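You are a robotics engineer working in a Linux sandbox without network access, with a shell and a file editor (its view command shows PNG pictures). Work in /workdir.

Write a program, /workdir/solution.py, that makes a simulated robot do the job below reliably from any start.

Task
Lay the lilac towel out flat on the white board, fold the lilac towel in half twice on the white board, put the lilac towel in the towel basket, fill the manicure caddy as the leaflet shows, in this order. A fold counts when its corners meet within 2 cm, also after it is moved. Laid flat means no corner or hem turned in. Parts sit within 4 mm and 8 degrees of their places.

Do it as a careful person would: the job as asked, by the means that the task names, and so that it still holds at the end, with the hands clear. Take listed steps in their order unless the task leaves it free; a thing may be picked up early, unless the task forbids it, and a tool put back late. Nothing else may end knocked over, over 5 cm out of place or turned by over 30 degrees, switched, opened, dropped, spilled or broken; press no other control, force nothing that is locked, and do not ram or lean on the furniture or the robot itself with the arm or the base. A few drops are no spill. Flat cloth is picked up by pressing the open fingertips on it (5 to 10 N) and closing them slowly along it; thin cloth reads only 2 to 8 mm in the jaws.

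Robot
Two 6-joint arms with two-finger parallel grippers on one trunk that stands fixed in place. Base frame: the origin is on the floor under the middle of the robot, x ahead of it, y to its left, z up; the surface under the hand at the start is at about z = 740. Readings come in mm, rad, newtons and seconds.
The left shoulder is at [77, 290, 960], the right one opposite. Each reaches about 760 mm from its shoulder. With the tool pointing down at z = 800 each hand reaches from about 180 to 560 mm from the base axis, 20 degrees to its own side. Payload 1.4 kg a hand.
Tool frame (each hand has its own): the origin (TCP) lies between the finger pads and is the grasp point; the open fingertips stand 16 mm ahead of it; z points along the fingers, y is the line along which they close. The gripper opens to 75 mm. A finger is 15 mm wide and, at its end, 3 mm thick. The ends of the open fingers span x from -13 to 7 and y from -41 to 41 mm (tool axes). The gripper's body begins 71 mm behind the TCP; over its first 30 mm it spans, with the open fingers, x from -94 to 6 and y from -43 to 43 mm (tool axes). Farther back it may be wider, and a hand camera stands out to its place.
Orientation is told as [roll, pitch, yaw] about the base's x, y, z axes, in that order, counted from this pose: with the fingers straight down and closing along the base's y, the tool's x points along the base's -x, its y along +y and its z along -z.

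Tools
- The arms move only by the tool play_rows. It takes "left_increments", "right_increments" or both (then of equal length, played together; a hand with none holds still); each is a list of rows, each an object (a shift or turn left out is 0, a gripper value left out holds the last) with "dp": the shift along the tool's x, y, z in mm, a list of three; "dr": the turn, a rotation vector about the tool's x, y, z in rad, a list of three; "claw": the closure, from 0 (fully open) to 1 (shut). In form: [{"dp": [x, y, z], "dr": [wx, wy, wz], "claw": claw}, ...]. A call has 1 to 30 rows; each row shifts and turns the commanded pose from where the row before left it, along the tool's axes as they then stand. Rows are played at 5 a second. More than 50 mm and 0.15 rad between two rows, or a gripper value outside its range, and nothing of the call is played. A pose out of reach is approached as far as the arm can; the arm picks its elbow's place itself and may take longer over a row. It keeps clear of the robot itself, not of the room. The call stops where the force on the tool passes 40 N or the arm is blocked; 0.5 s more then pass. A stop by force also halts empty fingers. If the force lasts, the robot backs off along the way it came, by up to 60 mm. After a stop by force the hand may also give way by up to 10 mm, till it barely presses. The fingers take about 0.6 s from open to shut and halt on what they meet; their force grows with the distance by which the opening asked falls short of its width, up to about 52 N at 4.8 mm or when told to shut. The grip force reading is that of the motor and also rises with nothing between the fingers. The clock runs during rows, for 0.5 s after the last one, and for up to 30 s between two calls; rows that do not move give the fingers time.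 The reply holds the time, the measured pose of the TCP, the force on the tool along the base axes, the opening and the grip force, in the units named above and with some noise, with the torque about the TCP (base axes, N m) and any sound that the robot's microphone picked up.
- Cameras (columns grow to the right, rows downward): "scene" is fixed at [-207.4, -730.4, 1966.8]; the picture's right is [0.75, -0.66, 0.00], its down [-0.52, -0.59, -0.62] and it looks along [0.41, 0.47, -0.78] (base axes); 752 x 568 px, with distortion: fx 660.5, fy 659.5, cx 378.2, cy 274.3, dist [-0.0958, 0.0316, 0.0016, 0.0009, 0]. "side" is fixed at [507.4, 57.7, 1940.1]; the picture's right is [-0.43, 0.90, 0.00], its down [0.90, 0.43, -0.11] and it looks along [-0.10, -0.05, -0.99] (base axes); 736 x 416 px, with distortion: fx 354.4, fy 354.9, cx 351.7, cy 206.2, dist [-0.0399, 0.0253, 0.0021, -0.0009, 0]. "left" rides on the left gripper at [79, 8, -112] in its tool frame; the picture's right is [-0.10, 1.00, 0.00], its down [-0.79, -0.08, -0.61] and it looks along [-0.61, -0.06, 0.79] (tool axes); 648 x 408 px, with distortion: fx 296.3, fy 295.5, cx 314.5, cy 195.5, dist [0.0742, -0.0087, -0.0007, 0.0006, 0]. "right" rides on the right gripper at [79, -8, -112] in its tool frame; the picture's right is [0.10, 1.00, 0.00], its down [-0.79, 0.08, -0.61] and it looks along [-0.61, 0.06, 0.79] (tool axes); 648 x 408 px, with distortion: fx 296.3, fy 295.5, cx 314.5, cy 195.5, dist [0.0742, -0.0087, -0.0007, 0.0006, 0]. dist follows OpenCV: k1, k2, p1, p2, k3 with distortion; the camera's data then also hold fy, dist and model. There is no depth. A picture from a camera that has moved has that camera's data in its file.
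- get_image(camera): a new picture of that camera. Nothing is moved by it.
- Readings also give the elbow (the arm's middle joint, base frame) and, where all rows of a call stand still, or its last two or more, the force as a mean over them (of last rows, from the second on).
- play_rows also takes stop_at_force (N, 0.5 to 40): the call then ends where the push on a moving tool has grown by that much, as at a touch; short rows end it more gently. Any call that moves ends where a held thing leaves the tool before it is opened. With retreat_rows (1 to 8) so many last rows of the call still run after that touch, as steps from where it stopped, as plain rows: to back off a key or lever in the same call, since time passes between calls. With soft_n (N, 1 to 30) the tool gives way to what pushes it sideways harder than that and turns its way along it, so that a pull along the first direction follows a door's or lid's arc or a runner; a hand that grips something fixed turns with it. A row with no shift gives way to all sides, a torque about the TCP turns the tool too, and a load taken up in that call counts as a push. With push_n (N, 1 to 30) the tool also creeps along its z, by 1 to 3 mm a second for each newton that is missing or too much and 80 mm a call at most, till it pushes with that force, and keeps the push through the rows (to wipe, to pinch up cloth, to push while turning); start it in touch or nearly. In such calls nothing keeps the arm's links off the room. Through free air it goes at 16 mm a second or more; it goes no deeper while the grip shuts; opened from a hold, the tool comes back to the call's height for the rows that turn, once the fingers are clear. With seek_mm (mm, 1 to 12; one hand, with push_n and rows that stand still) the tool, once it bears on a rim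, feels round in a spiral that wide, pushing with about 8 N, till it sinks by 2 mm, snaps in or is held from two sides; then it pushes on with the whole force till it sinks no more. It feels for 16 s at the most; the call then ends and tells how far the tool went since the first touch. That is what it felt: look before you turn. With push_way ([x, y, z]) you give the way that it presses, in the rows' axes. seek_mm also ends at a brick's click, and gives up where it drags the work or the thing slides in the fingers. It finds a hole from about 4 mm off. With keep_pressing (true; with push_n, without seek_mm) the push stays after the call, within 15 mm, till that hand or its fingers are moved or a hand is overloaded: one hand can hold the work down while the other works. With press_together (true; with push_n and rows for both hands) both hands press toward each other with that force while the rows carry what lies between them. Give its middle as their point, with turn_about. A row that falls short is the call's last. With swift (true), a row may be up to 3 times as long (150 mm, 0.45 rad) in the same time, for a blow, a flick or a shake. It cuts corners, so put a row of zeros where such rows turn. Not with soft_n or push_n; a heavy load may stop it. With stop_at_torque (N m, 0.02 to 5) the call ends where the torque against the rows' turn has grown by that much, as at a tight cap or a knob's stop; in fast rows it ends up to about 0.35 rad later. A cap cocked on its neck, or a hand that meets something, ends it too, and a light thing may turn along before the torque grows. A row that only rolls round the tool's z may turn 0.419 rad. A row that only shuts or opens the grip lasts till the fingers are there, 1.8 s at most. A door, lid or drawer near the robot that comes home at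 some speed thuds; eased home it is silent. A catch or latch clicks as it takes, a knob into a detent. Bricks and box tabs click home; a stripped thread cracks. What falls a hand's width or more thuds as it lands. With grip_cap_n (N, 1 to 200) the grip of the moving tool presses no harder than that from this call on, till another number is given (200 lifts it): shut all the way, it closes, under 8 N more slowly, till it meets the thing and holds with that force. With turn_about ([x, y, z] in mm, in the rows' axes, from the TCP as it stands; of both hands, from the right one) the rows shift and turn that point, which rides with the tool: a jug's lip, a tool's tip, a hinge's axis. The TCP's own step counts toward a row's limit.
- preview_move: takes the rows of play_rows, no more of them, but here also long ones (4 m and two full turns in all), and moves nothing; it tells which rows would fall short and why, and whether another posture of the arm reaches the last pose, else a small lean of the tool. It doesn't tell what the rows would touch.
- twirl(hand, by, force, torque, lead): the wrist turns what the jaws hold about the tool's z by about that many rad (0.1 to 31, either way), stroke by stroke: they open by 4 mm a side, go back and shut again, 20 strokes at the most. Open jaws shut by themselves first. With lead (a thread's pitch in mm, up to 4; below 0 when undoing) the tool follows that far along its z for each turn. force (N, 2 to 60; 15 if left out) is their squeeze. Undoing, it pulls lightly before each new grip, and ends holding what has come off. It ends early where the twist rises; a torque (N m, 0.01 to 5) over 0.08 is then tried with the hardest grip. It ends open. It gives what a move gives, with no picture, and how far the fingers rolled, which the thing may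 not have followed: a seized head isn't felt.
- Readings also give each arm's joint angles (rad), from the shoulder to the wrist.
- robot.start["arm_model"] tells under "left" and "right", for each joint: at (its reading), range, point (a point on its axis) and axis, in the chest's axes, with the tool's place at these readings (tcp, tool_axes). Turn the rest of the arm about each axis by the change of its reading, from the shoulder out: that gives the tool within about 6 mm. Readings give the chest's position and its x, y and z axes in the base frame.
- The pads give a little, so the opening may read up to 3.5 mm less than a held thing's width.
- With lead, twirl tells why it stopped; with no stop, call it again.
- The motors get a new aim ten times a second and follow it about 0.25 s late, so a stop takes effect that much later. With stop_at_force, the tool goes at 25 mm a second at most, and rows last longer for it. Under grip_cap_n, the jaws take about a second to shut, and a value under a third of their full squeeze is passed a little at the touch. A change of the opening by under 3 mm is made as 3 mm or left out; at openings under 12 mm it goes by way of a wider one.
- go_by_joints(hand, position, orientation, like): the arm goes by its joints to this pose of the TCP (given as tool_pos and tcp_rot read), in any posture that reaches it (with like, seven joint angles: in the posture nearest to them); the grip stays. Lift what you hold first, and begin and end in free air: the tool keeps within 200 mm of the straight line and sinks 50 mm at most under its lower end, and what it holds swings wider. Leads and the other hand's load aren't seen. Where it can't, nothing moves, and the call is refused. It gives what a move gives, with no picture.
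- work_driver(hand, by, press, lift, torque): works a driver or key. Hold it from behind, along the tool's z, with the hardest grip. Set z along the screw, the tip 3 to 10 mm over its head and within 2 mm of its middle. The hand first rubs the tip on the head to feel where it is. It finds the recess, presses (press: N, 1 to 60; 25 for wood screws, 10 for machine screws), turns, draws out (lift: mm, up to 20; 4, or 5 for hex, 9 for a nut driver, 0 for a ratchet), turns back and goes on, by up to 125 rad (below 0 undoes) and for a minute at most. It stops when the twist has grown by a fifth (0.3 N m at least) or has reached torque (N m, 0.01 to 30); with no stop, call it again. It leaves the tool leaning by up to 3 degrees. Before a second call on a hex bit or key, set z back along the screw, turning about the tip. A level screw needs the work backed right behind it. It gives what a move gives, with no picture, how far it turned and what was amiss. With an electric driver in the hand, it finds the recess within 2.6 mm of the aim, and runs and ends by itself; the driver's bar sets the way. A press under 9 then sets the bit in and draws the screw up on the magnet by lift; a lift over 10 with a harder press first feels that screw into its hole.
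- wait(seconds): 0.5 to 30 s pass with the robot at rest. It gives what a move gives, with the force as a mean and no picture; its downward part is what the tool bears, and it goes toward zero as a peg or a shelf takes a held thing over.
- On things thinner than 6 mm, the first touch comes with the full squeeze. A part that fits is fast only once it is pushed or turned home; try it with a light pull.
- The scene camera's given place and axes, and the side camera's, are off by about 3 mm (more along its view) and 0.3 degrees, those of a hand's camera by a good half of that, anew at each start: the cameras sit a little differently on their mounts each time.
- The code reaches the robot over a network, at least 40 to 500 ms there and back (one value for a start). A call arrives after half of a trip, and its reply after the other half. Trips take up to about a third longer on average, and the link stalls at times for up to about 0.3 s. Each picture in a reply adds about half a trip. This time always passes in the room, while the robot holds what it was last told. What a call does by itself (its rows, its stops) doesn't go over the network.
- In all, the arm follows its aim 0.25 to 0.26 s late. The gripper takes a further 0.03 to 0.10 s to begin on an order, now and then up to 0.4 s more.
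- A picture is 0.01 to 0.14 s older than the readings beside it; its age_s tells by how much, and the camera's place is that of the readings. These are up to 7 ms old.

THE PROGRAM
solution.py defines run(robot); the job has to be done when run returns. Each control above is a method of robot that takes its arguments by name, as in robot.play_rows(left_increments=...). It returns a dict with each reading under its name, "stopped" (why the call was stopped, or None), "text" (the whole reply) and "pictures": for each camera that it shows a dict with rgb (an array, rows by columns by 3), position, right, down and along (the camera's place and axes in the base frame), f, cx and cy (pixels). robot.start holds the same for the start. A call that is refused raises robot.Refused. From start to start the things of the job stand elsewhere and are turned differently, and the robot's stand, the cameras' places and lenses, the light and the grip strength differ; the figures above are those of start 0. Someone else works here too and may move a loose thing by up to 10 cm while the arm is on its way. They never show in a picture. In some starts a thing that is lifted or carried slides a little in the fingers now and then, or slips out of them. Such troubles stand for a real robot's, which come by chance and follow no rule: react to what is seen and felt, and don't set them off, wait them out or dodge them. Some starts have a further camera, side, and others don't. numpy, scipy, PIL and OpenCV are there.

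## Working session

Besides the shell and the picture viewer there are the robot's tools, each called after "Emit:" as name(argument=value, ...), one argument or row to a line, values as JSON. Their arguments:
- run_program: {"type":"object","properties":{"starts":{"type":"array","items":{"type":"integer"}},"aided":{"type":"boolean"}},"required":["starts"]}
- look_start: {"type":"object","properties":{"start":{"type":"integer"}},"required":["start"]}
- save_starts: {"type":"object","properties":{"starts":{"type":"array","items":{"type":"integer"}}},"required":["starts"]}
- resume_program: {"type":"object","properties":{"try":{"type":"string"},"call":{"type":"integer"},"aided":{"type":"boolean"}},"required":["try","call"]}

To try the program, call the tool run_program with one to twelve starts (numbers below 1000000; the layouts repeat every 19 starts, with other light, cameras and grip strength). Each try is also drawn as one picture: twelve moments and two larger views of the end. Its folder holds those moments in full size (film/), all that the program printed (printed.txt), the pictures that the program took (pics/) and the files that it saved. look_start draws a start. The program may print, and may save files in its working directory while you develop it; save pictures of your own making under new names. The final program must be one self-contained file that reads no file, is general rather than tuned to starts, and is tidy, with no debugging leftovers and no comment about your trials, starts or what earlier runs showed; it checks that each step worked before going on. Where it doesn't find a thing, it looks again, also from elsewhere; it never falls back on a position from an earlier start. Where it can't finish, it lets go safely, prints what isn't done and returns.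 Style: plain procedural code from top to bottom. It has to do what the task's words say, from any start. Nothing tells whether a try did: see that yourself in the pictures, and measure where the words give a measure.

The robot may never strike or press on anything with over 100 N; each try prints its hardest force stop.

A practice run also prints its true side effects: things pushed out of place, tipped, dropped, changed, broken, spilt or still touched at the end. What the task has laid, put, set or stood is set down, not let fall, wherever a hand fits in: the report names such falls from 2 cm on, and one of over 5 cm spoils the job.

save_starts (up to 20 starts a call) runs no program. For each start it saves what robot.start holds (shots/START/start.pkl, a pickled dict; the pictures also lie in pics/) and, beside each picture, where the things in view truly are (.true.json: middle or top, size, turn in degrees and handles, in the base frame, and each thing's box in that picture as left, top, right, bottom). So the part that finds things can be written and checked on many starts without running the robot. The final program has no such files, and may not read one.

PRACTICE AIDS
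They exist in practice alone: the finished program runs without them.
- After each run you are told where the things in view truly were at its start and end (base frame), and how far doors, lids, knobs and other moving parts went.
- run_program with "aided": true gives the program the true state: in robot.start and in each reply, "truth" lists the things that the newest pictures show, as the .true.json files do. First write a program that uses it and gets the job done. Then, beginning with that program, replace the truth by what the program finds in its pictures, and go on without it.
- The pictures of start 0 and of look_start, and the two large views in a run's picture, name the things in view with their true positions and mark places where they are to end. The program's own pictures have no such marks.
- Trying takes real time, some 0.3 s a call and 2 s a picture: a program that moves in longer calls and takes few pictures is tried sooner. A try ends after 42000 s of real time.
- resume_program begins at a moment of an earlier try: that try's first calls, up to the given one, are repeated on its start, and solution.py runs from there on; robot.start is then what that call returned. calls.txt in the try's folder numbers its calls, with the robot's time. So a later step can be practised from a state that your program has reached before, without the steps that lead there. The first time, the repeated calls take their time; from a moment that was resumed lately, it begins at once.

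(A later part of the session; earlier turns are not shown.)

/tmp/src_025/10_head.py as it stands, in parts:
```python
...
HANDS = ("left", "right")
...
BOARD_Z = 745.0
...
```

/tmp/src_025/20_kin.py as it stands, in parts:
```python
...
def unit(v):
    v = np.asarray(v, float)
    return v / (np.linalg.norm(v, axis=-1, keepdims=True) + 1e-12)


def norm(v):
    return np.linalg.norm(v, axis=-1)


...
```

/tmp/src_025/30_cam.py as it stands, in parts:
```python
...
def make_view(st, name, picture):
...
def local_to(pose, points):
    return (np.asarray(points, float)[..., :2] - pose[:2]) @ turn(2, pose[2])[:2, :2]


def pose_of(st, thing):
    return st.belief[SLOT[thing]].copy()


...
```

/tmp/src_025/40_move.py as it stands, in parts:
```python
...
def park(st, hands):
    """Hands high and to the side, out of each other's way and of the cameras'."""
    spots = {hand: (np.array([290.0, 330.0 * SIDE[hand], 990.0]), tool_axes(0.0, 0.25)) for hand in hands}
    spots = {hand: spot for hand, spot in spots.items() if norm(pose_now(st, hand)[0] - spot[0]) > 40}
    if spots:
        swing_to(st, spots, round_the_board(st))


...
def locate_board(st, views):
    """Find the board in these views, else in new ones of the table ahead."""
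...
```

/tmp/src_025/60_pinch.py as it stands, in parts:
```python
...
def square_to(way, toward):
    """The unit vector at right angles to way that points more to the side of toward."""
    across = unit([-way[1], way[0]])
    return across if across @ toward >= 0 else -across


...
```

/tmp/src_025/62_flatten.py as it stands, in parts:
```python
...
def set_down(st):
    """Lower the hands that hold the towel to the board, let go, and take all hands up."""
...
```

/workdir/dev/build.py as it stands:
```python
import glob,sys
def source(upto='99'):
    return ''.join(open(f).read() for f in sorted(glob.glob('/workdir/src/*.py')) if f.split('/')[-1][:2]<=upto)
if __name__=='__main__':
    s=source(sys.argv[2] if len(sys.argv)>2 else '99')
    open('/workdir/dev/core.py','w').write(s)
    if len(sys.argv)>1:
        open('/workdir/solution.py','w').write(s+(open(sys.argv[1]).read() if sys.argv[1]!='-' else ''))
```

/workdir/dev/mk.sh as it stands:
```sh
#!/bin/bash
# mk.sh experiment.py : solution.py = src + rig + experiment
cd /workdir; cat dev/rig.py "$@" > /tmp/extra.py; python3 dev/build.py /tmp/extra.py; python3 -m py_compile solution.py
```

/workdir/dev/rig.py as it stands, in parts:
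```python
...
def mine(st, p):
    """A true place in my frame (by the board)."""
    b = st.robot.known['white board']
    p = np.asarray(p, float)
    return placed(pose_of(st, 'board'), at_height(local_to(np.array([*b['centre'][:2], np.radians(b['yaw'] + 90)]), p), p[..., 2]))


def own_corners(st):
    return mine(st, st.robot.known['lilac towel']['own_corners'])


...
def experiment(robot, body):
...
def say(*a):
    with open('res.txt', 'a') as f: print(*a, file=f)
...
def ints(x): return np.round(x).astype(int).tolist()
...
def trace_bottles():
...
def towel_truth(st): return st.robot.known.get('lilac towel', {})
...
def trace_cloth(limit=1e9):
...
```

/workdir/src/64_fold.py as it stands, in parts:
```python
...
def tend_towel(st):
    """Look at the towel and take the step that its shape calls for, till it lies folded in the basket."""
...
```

```bash
cd /workdir; cat src/80_fill.py
```

```text
# ---------------------------------------------------------------- filling the caddy, with the left hand

BOTTLE_GRIP_N = 30.0
OVER_BOTTLES_Z = 850.0
ENTRY_TILT = 0.2


def socket_of(st, bottle, z=SOCKET_Z):
    return placed(pose_of(st, "caddy"), at_height(bottle.socket, z))


def caddy_points(st):
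    return placed(pose_of(st, "caddy"), level_grid((-100, -65), (101, 66), 32, CADDY_Z + 10).reshape(-1, 3))


def fit_caddy(st, view, least=30):
    """Correct the caddy's pose and the calibration by its edges in this view; the view as corrected, or None."""
    fitted = register(st, view, "caddy", caddy_edges(st.bottles), (9, 5, 3), least)
    for bottle in st.bottles:
        if bottle.placed:
            bottle.foot = socket_of(st, bottle)
    return fitted


def survey_kit(st):
    """Find the caddy and the bottles that are not in it yet, looking from more sides until all have shown."""
    board = pose_of(st, "board")
    grid = level_grid((150, board[1] + 90), (board[0] + 300, board[1] + 760), 4.0, STANDING_Z)
    loose, views = [(bottle, bottle.foot) for bottle in st.bottles if not bottle.placed], []
    for aside in (0, 0, 0, 90, -90, 160):
        points = placed(board, level_grid((-220, 230 + aside), (201, 561 + aside), 55, 770.0).reshape(-1, 3))
        points = np.concatenate([points] + [last + 30 * ring(6) for _, last in loose if last is not None])
        views.append(look_over(st, "left", points, views, 400.0))
        if len(views) < 3:
            continue
        note_white(st, views)
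        tinted = [tints(st, view) for view in views]
        sure, pose = find_caddy(st, views, tinted, grid, np.radians(np.arange(0, 360, 3)))
        if sure < 0.25:
            continue
        set_pose(st, "caddy", pose, 4.0)
        for bottle in st.bottles:
            bottle.foot = socket_of(st, bottle) if bottle.placed else None
        for bottle, last in sorted(loose, key=lambda item: item[0].tint == "white"):
            sure, foot = find_bottle(st, views, tinted, bottle, grid[grid[:, 0, 0] < board[0] + 190], last)
            bottle.foot = foot if sure > 0.12 else None
        if all(bottle.foot is not None for bottle in st.bottles):
            break
    if all(bottle.foot is None for bottle in st.bottles):
        raise GiveUp("neither the caddy nor its bottles are to be seen")
    fit_caddy(st, without(look_over(st, "left", caddy_points(st), [], 260.0), st.bottles))


def bottle_blocks(st, bottle):
    """What the hand has to keep clear of while it handles this bottle; the leaflet leans back behind them all."""
    things = [block(pose_of(st, "caddy"), CADDY_SIZE, CADDY_Z - 6)]
    for other in others_than(st, bottle):
        things += [block([*other.foot[:2], 0], (0, 0), other.foot[2] + top, radius) for radius, _, top in other.tiers]
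    board = pose_of(st, "board")
    return things + [block([*placed(board, [x + 200, 270, 0])[:2], board[2]], (400, 640), top)
                     for x, top in ((235, 800), (265, 900), (295, 1010))]


def grip_costs(st, bottle, foot, hold, width, axes, shifts):
    """What speaks against each of these axes for holding the bottle at foot, with the hand also at these shifts."""
    things, cost = bottle_blocks(st, bottle), 0.0
    place = np.broadcast_to(foot + hold * UP, axes.shape[:-1])
    for shift in shifts:
        room, gap = reachable(st, "left", place + shift, axes), clearance(place + shift, axes, width, things)
        cost = np.maximum(cost, np.where((room > 0.06) & (gap > 3), 3 * np.maximum(0.3 - room, 0) + np.maximum(16 - gap, 0) / 12, np.inf))
    sight = np.linspace(place + 25 * UP + axes @ st.camera["left"].place, np.broadcast_to(foot + 10 * UP, place.shape), 12, axis=-2)
    hidden = ~past_shelf(sight[..., 0, :], foot)
    for thing in things[1:]:
        hidden |= gap_to(thing, sight, 6.0) < 0
    return cost + 0.4 * hidden


def plan_grip(st, bottle, goal, tilts):
    """How to take the bottle and to bring it to goal with one lean of the hand and one of these tilts; or None."""
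    lean, yaw = np.meshgrid(np.arange(-6, 20) * 0.05, np.arange(-24, 25) * 0.1, indexing="ij")
    best = (np.inf, None)
    for rank, hold in enumerate(bottle.holds):
        thick = 2 * (bottle.cap if hold > bottle.neck else bottle.radius)
        wide, narrow = min(thick + 22, 70.0), thick + 14
        take, put = [tool_axes(yaw + azimuth("left", foot), lean) for foot in (bottle.foot, goal)]
        taking = 0.25 * np.abs(yaw) + grip_costs(st, bottle, bottle.foot, hold, wide, take, (0.0, 60 * UP, 15 * UP - 35 * take[..., 2]))
        standing = 0.25 * np.abs(yaw) + grip_costs(st, bottle, goal, hold, narrow, put, (0.0, 60 * UP))
        for tilt in tilts:
            top = (20 * UP - hold * tilt * heading(yaw + azimuth("left", goal)) @ np.eye(3)[:2],)
            putting = standing + 0.5 * grip_costs(st, bottle, goal, hold, thick, tool_axes(yaw + azimuth("left", goal), lean + tilt), top)
            total = taking.min(1) + putting.min(1) + np.abs(lean[:, 0] - 0.2) + rank + 0.15 * (tilt < 0)
            row = total.argmin()
            plan = SimpleNamespace(hold=hold, thick=thick, wide=wide, narrow=narrow, tilt=tilt,
                                   take=take[row, taking[row].argmin()], put=put[row, putting[row].argmin()])
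            best = min(best, (total[row], plan), key=lambda item: item[0])
    return best[1]


def overhead(st, bottle, plan, place, axes):
    """The pose above this one from which the hand, even with the bottle, passes over all the others."""
    tip = at_height(place, OVER_BOTTLES_Z + plan.hold) + axes @ FINGERTIP
    return leaning(st, "left", tip, axes, bottle_blocks(st, bottle), plan.wide)


def swing_over(st, plan, pose, width=None):
    roof = block([0, 0, 0], (3000, 3000), OVER_BOTTLES_Z + plan.hold - 30)
    return swing_to(st, {"left": pose}, [roof], width and {"left": width}, 35.0)


def holding(st, plan):
    return abs(st.reply["left_grip_width"] - plan.thick) < 4.5


def held_pose(st, plan):
    """The foot and the axis of the bottle in the hand."""
    place, axes = pose_now(st, "left")
    return place + axes @ plan.foot, axes @ plan.axis


def measure_hold(st, bottle, plan, view):
    """See how the bottle sits between the fingers now."""
    foot, axis = view.tool + view.tool_axes @ plan.foot, view.tool_axes @ plan.axis
    closing, still = view.tool_axes[:, 1], np.zeros(3)
    ahead = np.cross(closing, axis)
    freedoms = np.array([np.r_[2.5 * ahead, still], np.r_[3 * axis, still], np.r_[closing, still],
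                         0.04 * np.r_[-plan.hold * ahead, ahead], 0.012 * np.r_[-plan.hold * closing, closing]])
    view = without(view, others_than(st, bottle), foot)
    fits = [fit_bottle([view], bottle, foot, axis, freedoms)]
    if fits[0][2] < 0.7:
        for amounts in np.array([[0, slide, 0, swing, 0] for slide in (-4, -2, 0, 2) for swing in (-8, -4, 0, 4, 8)]):
            guess = (np.r_[foot, axis] + amounts @ freedoms).reshape(2, 3)
            found = fit_bottle([view], bottle, guess[0], unit(guess[1]), freedoms)
            fits.append((*found[:2], found[2] - 0.1))
    foot, axis, fit = max(fits, key=lambda item: item[2])
    if fit > 0.45:
        plan.foot, plan.axis = (foot - view.tool) @ view.tool_axes, axis @ view.tool_axes


def take_bottle(st, bottle, plan, trusting):
    """Pick the bottle up; False if it was not where it had been seen, or did not come along."""
    axes = plan.take
    ready = bottle.foot + (plan.hold + 15) * UP - 35 * axes[:, 2]
    swing_over(st, plan, overhead(st, bottle, plan, ready, axes), plan.wide)
    go(st, {"left": [(ready + 15 * UP, axes), (ready, axes)]}, 22)
    view = look_at_board(st, "left")
    clear = without(view, others_than(st, bottle), bottle.foot)
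    near = level_grid(bottle.foot[:2] - 6, bottle.foot[:2] + 7, 3.0, STANDING_Z)
    foot, _, fit = fit_bottle([clear], bottle, bottle.foot, UP, np.diag([2.5, 2.5, 1.5, 0, 0, 0])[:3], (10, 5, 2.5))
    if fit > 0.45 and bottle_likeness([clear], [tints(st, view)], bottle, near).max() > 0.25:
        bottle.foot = foot
    elif not trusting:
        go(st, {"left": [overhead(st, bottle, plan, ready, axes)]}, 25)
        return False
    place = bottle.foot + plan.hold * UP
    go(st, {"left": [(place, axes)]}, 12)
    settle(st, {"left": (place, axes)}, 2.5, 2)
    play(st, {"left": np.tile(st.aim["left"], (6, 1))}, {"left": 0.0}, grip_cap_n=BOTTLE_GRIP_N)
    now, now_axes = pose_now(st, "left")
    plan.foot, plan.axis = (bottle.foot - now) @ now_axes, UP @ now_axes
    plan.foot[1] = plan.axis[1] = 0.0
    st.in_hand = bottle, plan
    if holding(st, plan):
        go(st, {"left": [(place + 45 * UP, axes), overhead(st, bottle, plan, place, axes)]}, 18)
    if not holding(st, plan):
        release_bottle(st, bottle, plan)
        return False
    return True


def release_bottle(st, bottle, plan):
    set_jaws(st, {"left": plan.narrow}, 3)
    st.in_hand = None
    place, axes = pose_now(st, "left")
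    above = overhead(st, bottle, plan, place, axes)
    go(st, {"left": [(place + min(45, max(above[0][2] - place[2], 0)) * UP, axes), above]}, 18)


def carrying_pose(plan, foot, tilt=0.0):
    """The hand's pose that has the bottle's foot here and the bottle upright, or tilted back by so much."""
    axes = rot_of(np.cross(plan.put @ plan.axis, UP) - tilt * plan.put[:, 1]) @ plan.put
    return foot - axes @ plan.foot, axes


def stand_bottle(st, bottle, plan, spot):
    """Stand the bottle on a free spot."""
    swing_over(st, plan, overhead(st, bottle, plan, *carrying_pose(plan, spot)))
    if holding(st, plan):
        measure_hold(st, bottle, plan, look(st, "left"))
        go(st, {"left": [carrying_pose(plan, spot + 12 * UP)]}, 18)
        go(st, {"left": [carrying_pose(plan, spot - 4 * UP)]}, 5)
    bottle.foot = at_height(held_pose(st, plan)[0], spot[2])
    release_bottle(st, bottle, plan)


def look_with_bottle(st, bottle, plan, least):
    """A picture that corrects the caddy's pose and the hold on the bottle; False if the caddy is not where it was."""
    view = look(st, "left")
    clear = without(view, others_than(st, bottle))
    hide_bottle(clear, bottle, *held_pose(st, plan))
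    found = fit_caddy(st, clear, least) is not None
    measure_hold(st, bottle, plan, seat_camera(st, view))
    tinted = [tints(st, view)]
    likes = [bottle_likeness([view], tinted, other, other.foot) if other.placed
             else socket_likeness([clear], tinted, other, socket_of(st, other)) for other in st.bottles]
    return found or np.sort(likes)[-2] > 0.4


def seat_bottle(st, bottle, plan):
    """Bring the bottle into its socket and let go; False if it is not in there.

    The socket is hardly wider than the bottle. Tilted, the foot's low side dips in from some millimetres off;
    slid against the socket's wall and raised upright, the bottle follows.
    """
    ahead = unit(np.cross(plan.put[:, 1], UP))
    for aside in (0.0, 0.0, 0.0, 2.5, -2.5):
        def entry(toward, up, share):
            foot = socket_of(st, bottle, CADDY_Z + up) - toward * np.sign(plan.tilt) * ahead + aside * plan.put[:, 1]
            return carrying_pose(plan, foot, share * plan.tilt)

        place, axes = carrying_pose(plan, socket_of(st, bottle, OVER_BOTTLES_Z))
        eye = place + axes @ st.camera["left"].place
        back = (eye[2] - CADDY_Z) * np.tan(np.arccos(-axes[2, 2]) + 0.28) - (place - eye) @ ahead
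        swing_over(st, plan, overhead(st, bottle, plan, place - np.clip(back, 0, 130) * ahead, axes))
        loosen(st, "caddy", 2.0)
        if not holding(st, plan) or not look_with_bottle(st, bottle, plan, 30):
            return False
        above = overhead(st, bottle, plan, *entry(0, 0, 0))
        go(st, {"left": [above, entry(0, 45, 0), entry(-5, 9 + bottle.radius * ENTRY_TILT, 1)]}, 16)
        hold = plan.foot, plan.axis
        look_with_bottle(st, bottle, plan, 18)
        if not holding(st, plan):
            return False
        if norm(plan.foot - hold[0]) > 5:
            plan.foot, plan.axis = hold
            go(st, {"left": [entry(0, 45, 0), above]}, 16)
            continue
        settle(st, {"left": entry(-5, 6 + bottle.radius * ENTRY_TILT, 1)}, 2.5, 1)
        go(st, {"left": [entry(-4, -5, 1), entry(8, -7, 1), entry(5, -11, 0.3)]}, 4)
        if held_pose(st, plan)[0][2] < CADDY_Z - 5:
            go(st, {"left": [entry(1, SOCKET_Z - CADDY_Z - 7, 0)]}, 5)
            if held_pose(st, plan)[0][2] < SOCKET_Z + 5:
                release_bottle(st, bottle, plan)
                bottle.placed, bottle.foot = True, socket_of(st, bottle)
                return True
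        go(st, {"left": [carrying_pose(plan, at_height(held_pose(st, plan)[0], CADDY_Z + 25)), above]}, 16)
    return False


def in_socket(st, bottle, views):
    """Whether these views show the bottle upright and down in its socket."""
    socket = socket_of(st, bottle)
    clear = [without(view, others_than(st, bottle), socket) for view in views]
    foot, axis, fit = fit_bottle(clear, bottle, socket, UP, np.diag([2.0, 2.0, 5.0, 0.04, 0.04, 0])[:5], lowest=CADDY_Z + 1)
    like = bottle_likeness(clear, [tints(st, view) for view in views], bottle, foot)
    return fit > 0.4 and like > 0.15 and norm((foot - socket)[:2]) < 4 and abs(foot[2] - SOCKET_Z) < 6 and axis[2] > 0.99


def free_spot(st, bottle):
    """A place on the empty board where the bottle can stand for a new grip."""
    spots = placed(pose_of(st, "board"), level_grid((-130, 0), (131, 151), 25, BOARD_Z).reshape(-1, 3))
    crowded = sum(norm(spots - other.foot) < 90 for other in others_than(st, bottle))
    return spots[(np.abs(norm((spots - arm_base("left"))[:, :2]) - 400) - 0.3 * spots[:, 1] + 500 * crowded).argmin()]


def fill_socket(st, bottle):
    unseen = 0
    for _ in range(7):
        if bottle.foot is None:
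            raise GiveUp(f"the {bottle.name} is not seen standing anywhere")
        spot, stood = free_spot(st, bottle), bottle.foot
        plan = plan_grip(st, bottle, socket_of(st, bottle), (ENTRY_TILT, -ENTRY_TILT))
        direct, plan = plan is not None, plan or plan_grip(st, bottle, spot, (0.0,))
        if plan is not None and take_bottle(st, bottle, plan, unseen > 0):
            if direct and seat_bottle(st, bottle, plan):
                return
            if direct:
                spot, plan.put = bottle.foot, plan.take
            stand_bottle(st, bottle, plan, spot)
        survey_kit(st)
        unseen = unseen + 1 if bottle.foot is not None and norm(bottle.foot - stood) < 6 else 0
    raise GiveUp(f"the {bottle.name} does not get into its socket")


def fill_caddy(st):
    survey_kit(st)
    for _ in range(3):
        for bottle in st.bottles:
            if not bottle.placed:
                fill_socket(st, bottle)
        views = []
        while len(views) < 4:
            view = look_over(st, "left", caddy_points(st), views, 260.0)
            loosen(st, "caddy", 1.5)
            fit_caddy(st, without(view, st.bottles))
            views.append(seat_camera(st, view))
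            wrong = [bottle for bottle in st.bottles if not in_socket(st, bottle, views)]
            if len(views) > 1 and not wrong:
                return
        for bottle in wrong:
            bottle.placed = False
        survey_kit(st)
    raise GiveUp("not all bottles are seen in their sockets")
```

```bash
cd /workdir; cat > dev/e14.py <<'E'
CAP = 900
trace_bottles(); trace_cloth(CAP)
def stack(st):
    c = own_corners(st); c = c[ORDER] if len(ORDER) == 4 else c
    box = mine(st, towel_truth(st)['corners'])[:, :2]; m = box.mean(0)
    ways = unit(box - np.roll(box, 1, 0)); lens = norm(box - np.roll(box, 1, 0)); a = ways[lens.argmax()]
    a = a * np.sign(a @ (m - c[:, :2].mean(0))); b = square_to(a, c[:, :2].mean(0) - m)
    return 'STACK %d' % norm(c[:, None, :2] - c[None, :, :2]).max(), ints((c[1:, :2] - c[0, :2]) @ np.array([b, a]).T), ints(c[:, 2] - BOARD_Z)
ORDER = []
_fa = fold_across
def fold_across(st, corners):
    c = own_corners(st); l = local_to(pose_of(st, 'board'), c)
    right, left = [k for k in np.argsort(c[:, 2]) if l[k, 1] < 0], [k for k in np.argsort(c[:, 2]) if l[k, 1] >= 0]
    ORDER[:] = right + left[::-1]
    r = _fa(st, corners); say(*stack(st)); return r
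_pa = put_away
def put_away(st, corners):
    r = _pa(st, corners); say(*stack(st), 'box', ints(local_to(st.basket, mine(st, towel_truth(st)['corners'])))); return r
def body(st):
    locate_board(st, [make_view(st, n, p) for n, p in st.robot.start['pictures'].items()])
    try: tend_towel(st)
    except (Late, GiveUp) as e: say('cloth stopped', repr(e))
    set_down(st); park(st, HANDS)
def run(robot): experiment(robot, body)
E
sh dev/mk.sh dev/e14.py; python3 dev/build.py; cat dev/fake.py | head -70; (RUN=26 FLAT=1 timeout 500 python3 dev/fake.py 4; cut -c1-160 /tmp/fake_start4/res.txt | head -30)
```

```text
# kinematic stand-in robot to catch coding errors: python3 dev/fake.py START
import sys,pickle,os,json,importlib.util,numpy as np
sys.path.insert(0,'/workdir/dev')
k=int(sys.argv[1]); os.makedirs(f'/tmp/fake_start{k}',exist_ok=True); os.chdir(f'/tmp/fake_start{k}')
spec=importlib.util.spec_from_file_location('sol','/workdir/solution.py'); S=importlib.util.module_from_spec(spec); spec.loader.exec_module(S)
class Fake:
    class Refused(Exception): pass
    def __init__(s):
        s.start=pickle.load(open(f'/workdir/shots/{k}/start.pkl','rb')); T={}
        for c in ('side','scene','left','right'):
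            for t in json.load(open(f'/workdir/shots/{k}/pics/000_{c}.true.json'))['things']:
                if 'centre' in t: T[t['name']]=t
        if os.environ.get('FLAT'):
            b=T['white board']['centre']; T['lilac towel'].update(lies_open=1.0,centre=[b[0],b[1],748],own_corners=[[b[0]+x,b[1]+y,748] for x,y in ((-140,180),(-140,-180),(140,-180),(140,180))])
        s.T=T; s.held=None; s.B=S.leaflet_order(); s.start['truth']=list(T.values()); s.r={a:b for a,b in s.start.items() if a!='pictures'}; s.r['stopped']=None; s.r['text']=''
        s.start['pictures']={n:dict(p) for n,p in s.start['pictures'].items()}
        s.pose={h:S.read_pose(s.start,h) for h in S.HANDS}; s.seat={}
        for h in S.HANDS:
            v=S.raw_view(h,s.start['pictures'][h]); p,R=s.pose[h]; s.seat[h]=(R.T@(v.place-p),R.T@v.axes)
        for n,p in s.start['pictures'].items(): p['rgb']=s.render(S.raw_view(n,p))
    def play_rows(s,left_increments=None,right_increments=None,**kw):
        s.r=dict(s.r)
        for h,rows in (('left',left_increments),('right',right_increments)):
            if not rows: continue
            assert len(rows)<=30
            p,R=s.pose[h]
            for row in rows:
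                assert S.norm(row.get('dp',[0,0,0]))<=50 and S.norm(row.get('dr',[0,0,0]))<=0.15,row
                p=p+R@row.get('dp',[0,0,0]); R=R@S.rot_of(row.get('dr',[0,0,0]))
                if 'claw' in row: s.r[h+'_grip_width']=s.jaws(h,p,R,75*(1-row['claw']))
                if s.held and h=='left':
                    b,off,w=s.held; f=p+R@off; s.T[S.NAMES[b.name]]['centre']=(np.r_[f[:2],max(f[2],743)]+[0,0,b.height/2]).tolist(); s.axis=R@s.ax
            s.pose[h]=(p,R); s.r[h+'_tool_pos']=p.tolist(); s.r[h+'_tcp_rot']=S.Rotation.from_matrix(R@S.tool_axes(0,0).T).as_euler('xyz').tolist(); n=len(rows)
        s.r['t']+=n*0.2+0.7; s.r['truth']=list(s.T.values())
        return s.r
    def foot(s,b): t=s.T[S.NAMES[b.name]]; return np.array(t['centre'])-[0,0,b.height/2]
    def jaws(s,h,p,R,w):
        if h!='left': return max(2,w)
        if s.held:
            if w<=s.held[2]: return s.held[2]
            t=s.T[S.NAMES[s.held[0].name]]; t['centre'][2]=(748 if t['centre'][1]>s.T['white board']['centre'][1]+230 else 745)+s.held[0].height/2; s.held=None
        for b in s.B:
            f=s.foot(b); th=2*(b.cap if p[2]-f[2]>b.neck else b.radius)
            if S.norm((p-f)[:2])<8 and p[2]-f[2]<b.height and w<th: s.held=(b,(f-p)@R,th); s.ax=S.UP@R; return th
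        return max(2,w)
    def render(s,v):
        W=np.array([220.,205,185]); col=lambda n: tuple(map(float,W*np.exp(S.TINTS[n][2]-(S.TINTS[n][0]+S.TINTS[n][1])/3+np.array([S.TINTS[n][0],0,S.TINTS[n][1]]))))
        im=np.zeros(v.rgb.shape,np.uint8); im[:]=(190,140,85)
        def poly(P,c,dense=True):
            P=np.asarray(P,float)
            if dense: P=np.concatenate([np.linspace(a,b,40) for a,b in zip(P,np.roll(P,-1,0))])
            L=(P-v.place)@v.axes; P=P[(L[:,2]>15)&(S.norm(L[:,:2])<1.48*L[:,2])]
            if len(P)>2: q=np.int32(S.project(v,P)*16); S.cv2.fillPoly(im,[q if dense else S.cv2.convexHull(q)],c,S.cv2.LINE_8,4)
        pose=lambda t,d=0: [*t['centre'][:2],np.radians(t['yaw']+d)]
        poly(S.placed(pose(s.T['white board'],90),S.at_height(S.rectangle(S.BOARD_SIZE),745)),tuple(W))
        k=s.T['towel basket']; kp=[*k['centre'][:2],np.radians((k['yaw']+45)%90-45)]
        poly(S.placed(kp,S.at_height(S.rectangle((280,240)),784)),(70,45,30)); poly(S.placed(kp,S.at_height(S.rectangle((248,208)),745)),(170,135,90))
        im=np.where((im==(70,45,30)).all(-1,keepdims=True),im*np.random.default_rng(0).uniform(0.2,1.8,im.shape[:2]+(1,)),im).astype(np.uint8)
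        poly(s.T['lilac towel'].get('shape',s.T['lilac towel']['own_corners']),(170,125,175))
        c=pose(s.T['manicure caddy']); poly(S.placed(c,S.at_height(S.rectangle(S.CADDY_SIZE),766)),col('wood'))
        for b in s.B: poly(S.placed(c,S.at_height(b.socket,766)+S.ring(32)*(b.radius+1.2)),col(b.tint),False)
        for b in sorted(s.B,key=lambda b:-S.norm((s.foot(b)-v.place)[:2])):
            f=s.foot(b); ax=s.axis if s.held and s.held[0] is b else S.UP
            for (r,lo,hi),t in zip(b.tiers,(b.tint,b.cap_tint)):
                if f[2]>746 and not s.held or (s.held and s.held[0] is not b and f[2]>746): lo=max(lo,18)
                poly(np.concatenate([f+S.ring(32)*r+z*ax for z in (lo,hi)]),tuple(0.85*x for x in col(t)) if lo<30 else col(t),False)
        return im
    def preview_move(s,**k): return dict(text='')
    def go_by_joints(s,**k): return s.r
    def wait(s,seconds): return s.r
locate_board #0-0 t=0+0 [-0.2, 0.3]
  see_towel #0-3 t=0+5 ('open 1.0 area 0.99', ['1.00@1:2', '1.00@2:2', '0.96@3:5', '0.99@0:2'])
  shape_of #3-3 t=5+0 (0, {}, [[-137, 182, 3], [-143, -178, 3], [137, -182, 3], [143, 178, 3]])
    pinch #3-12 t=5+15 (True, ['l w2.0 c0[-10, 44, 45] 1.00 d39', 'r w2.0 c1[26, 40, 35] 1.00 d39'])
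    fold_over #12-22 t=20+12 (True, ['l w2.0 c3[-23, -43, 30]', 'r w2.0 c2[14, -40, 25]'], 'pairs [280, 280, 280, 280] spread 456 (3d 456)')
  fold_forward #3-24 t=5+32 (True, 'pairs [140, 140, 140, 140] spread 391 (3d 391)', [[-24, 183, 8], [-30, -183, 8], [110, -185, 8], [116, 181, 8]])
  see_towel #24-27 t=37+7 ('open 1.0 area 0.51', ['1.00@1:5', '1.00@2:4', '1.00@3:3', '1.00@0:4'])
  shape_of #27-27 t=44+0 (1, {}, [[-24, 183, 8], [-30, -183, 8], [110, -185, 8], [116, 181, 8]])
    pinch #30-38 t=50+15 (True, ['l w2.0 c0[68, 56, 10] 1.00 d55'])
    fold_over #38-49 t=65+20 (True, ['l w2.0 c2[-58, -56, 47]'], 'pairs [140, 140, 140, 140] spread 391 (3d 391)')
  fold_across #27-51 t=44+46 (True, 'pairs [143, 143, 143, 143] spread 234 (3d 234)', [[-30, 4, 17], [-33, -182, 17], [110, -185, 17], [113, 1, 17]])
STACK 234 [[-39, -138], [-218, -88], [-179, 50]] [17, 17, 17, 17]
  see_towel #51-54 t=89+6 ('open 1.0 area 0.28', ['1.00@1:12', '1.00@2:14', '1.00@3:15', '1.00@0:15'])
  shape_of #54-54 t=96+0 (2, {}, [[-30, 4, 17], [-33, -182, 17], [110, -185, 17], [113, 1, 17]])
    find_basket #54-56 t=96+2 [0.5, 1.1]
    pinch #56-64 t=98+15 (True, ['r w2.0 c1[55, -2, -20] 1.00 d44'])
  put_away #54-70 t=96+40 (True, 'pairs [143, 143, 143, 143] spread 234 (3d 234)', [[35, -314, 17], [-151, -311, 17], [-154, -454, 17], [32, -457, 17]])
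STACK 234 [[138, -39], [88, -218], [-50, -179]] [17, 17, 17, 17] box [[27, 335], [206, 275], [207, 422], [27, 468]]
  in_basket #70-72 t=136+3 (True, {}, 'pairs [143, 143, 143, 143] spread 234 (3d 234)', [762, 762, 762, 762])
tend_towel #0-72 t=0+139 TOWEL DONE
```

```bash
cd /workdir; python3 dev/build.py -; python3 -m py_compile solution.py; wc -l solution.py; cp solution.py /workdir/dev/sol_026.py; tail -5 solution.py
```

```text
2148 solution.py
            undone.pop(0)
        print("The towel lies folded in its basket and the caddy is filled.")
    except (GiveUp, robot.Refused) as trouble:
        print(f"Stopped: {trouble}. Not done: {'; '.join(undone)}.")
        let_go_safely(st)
```

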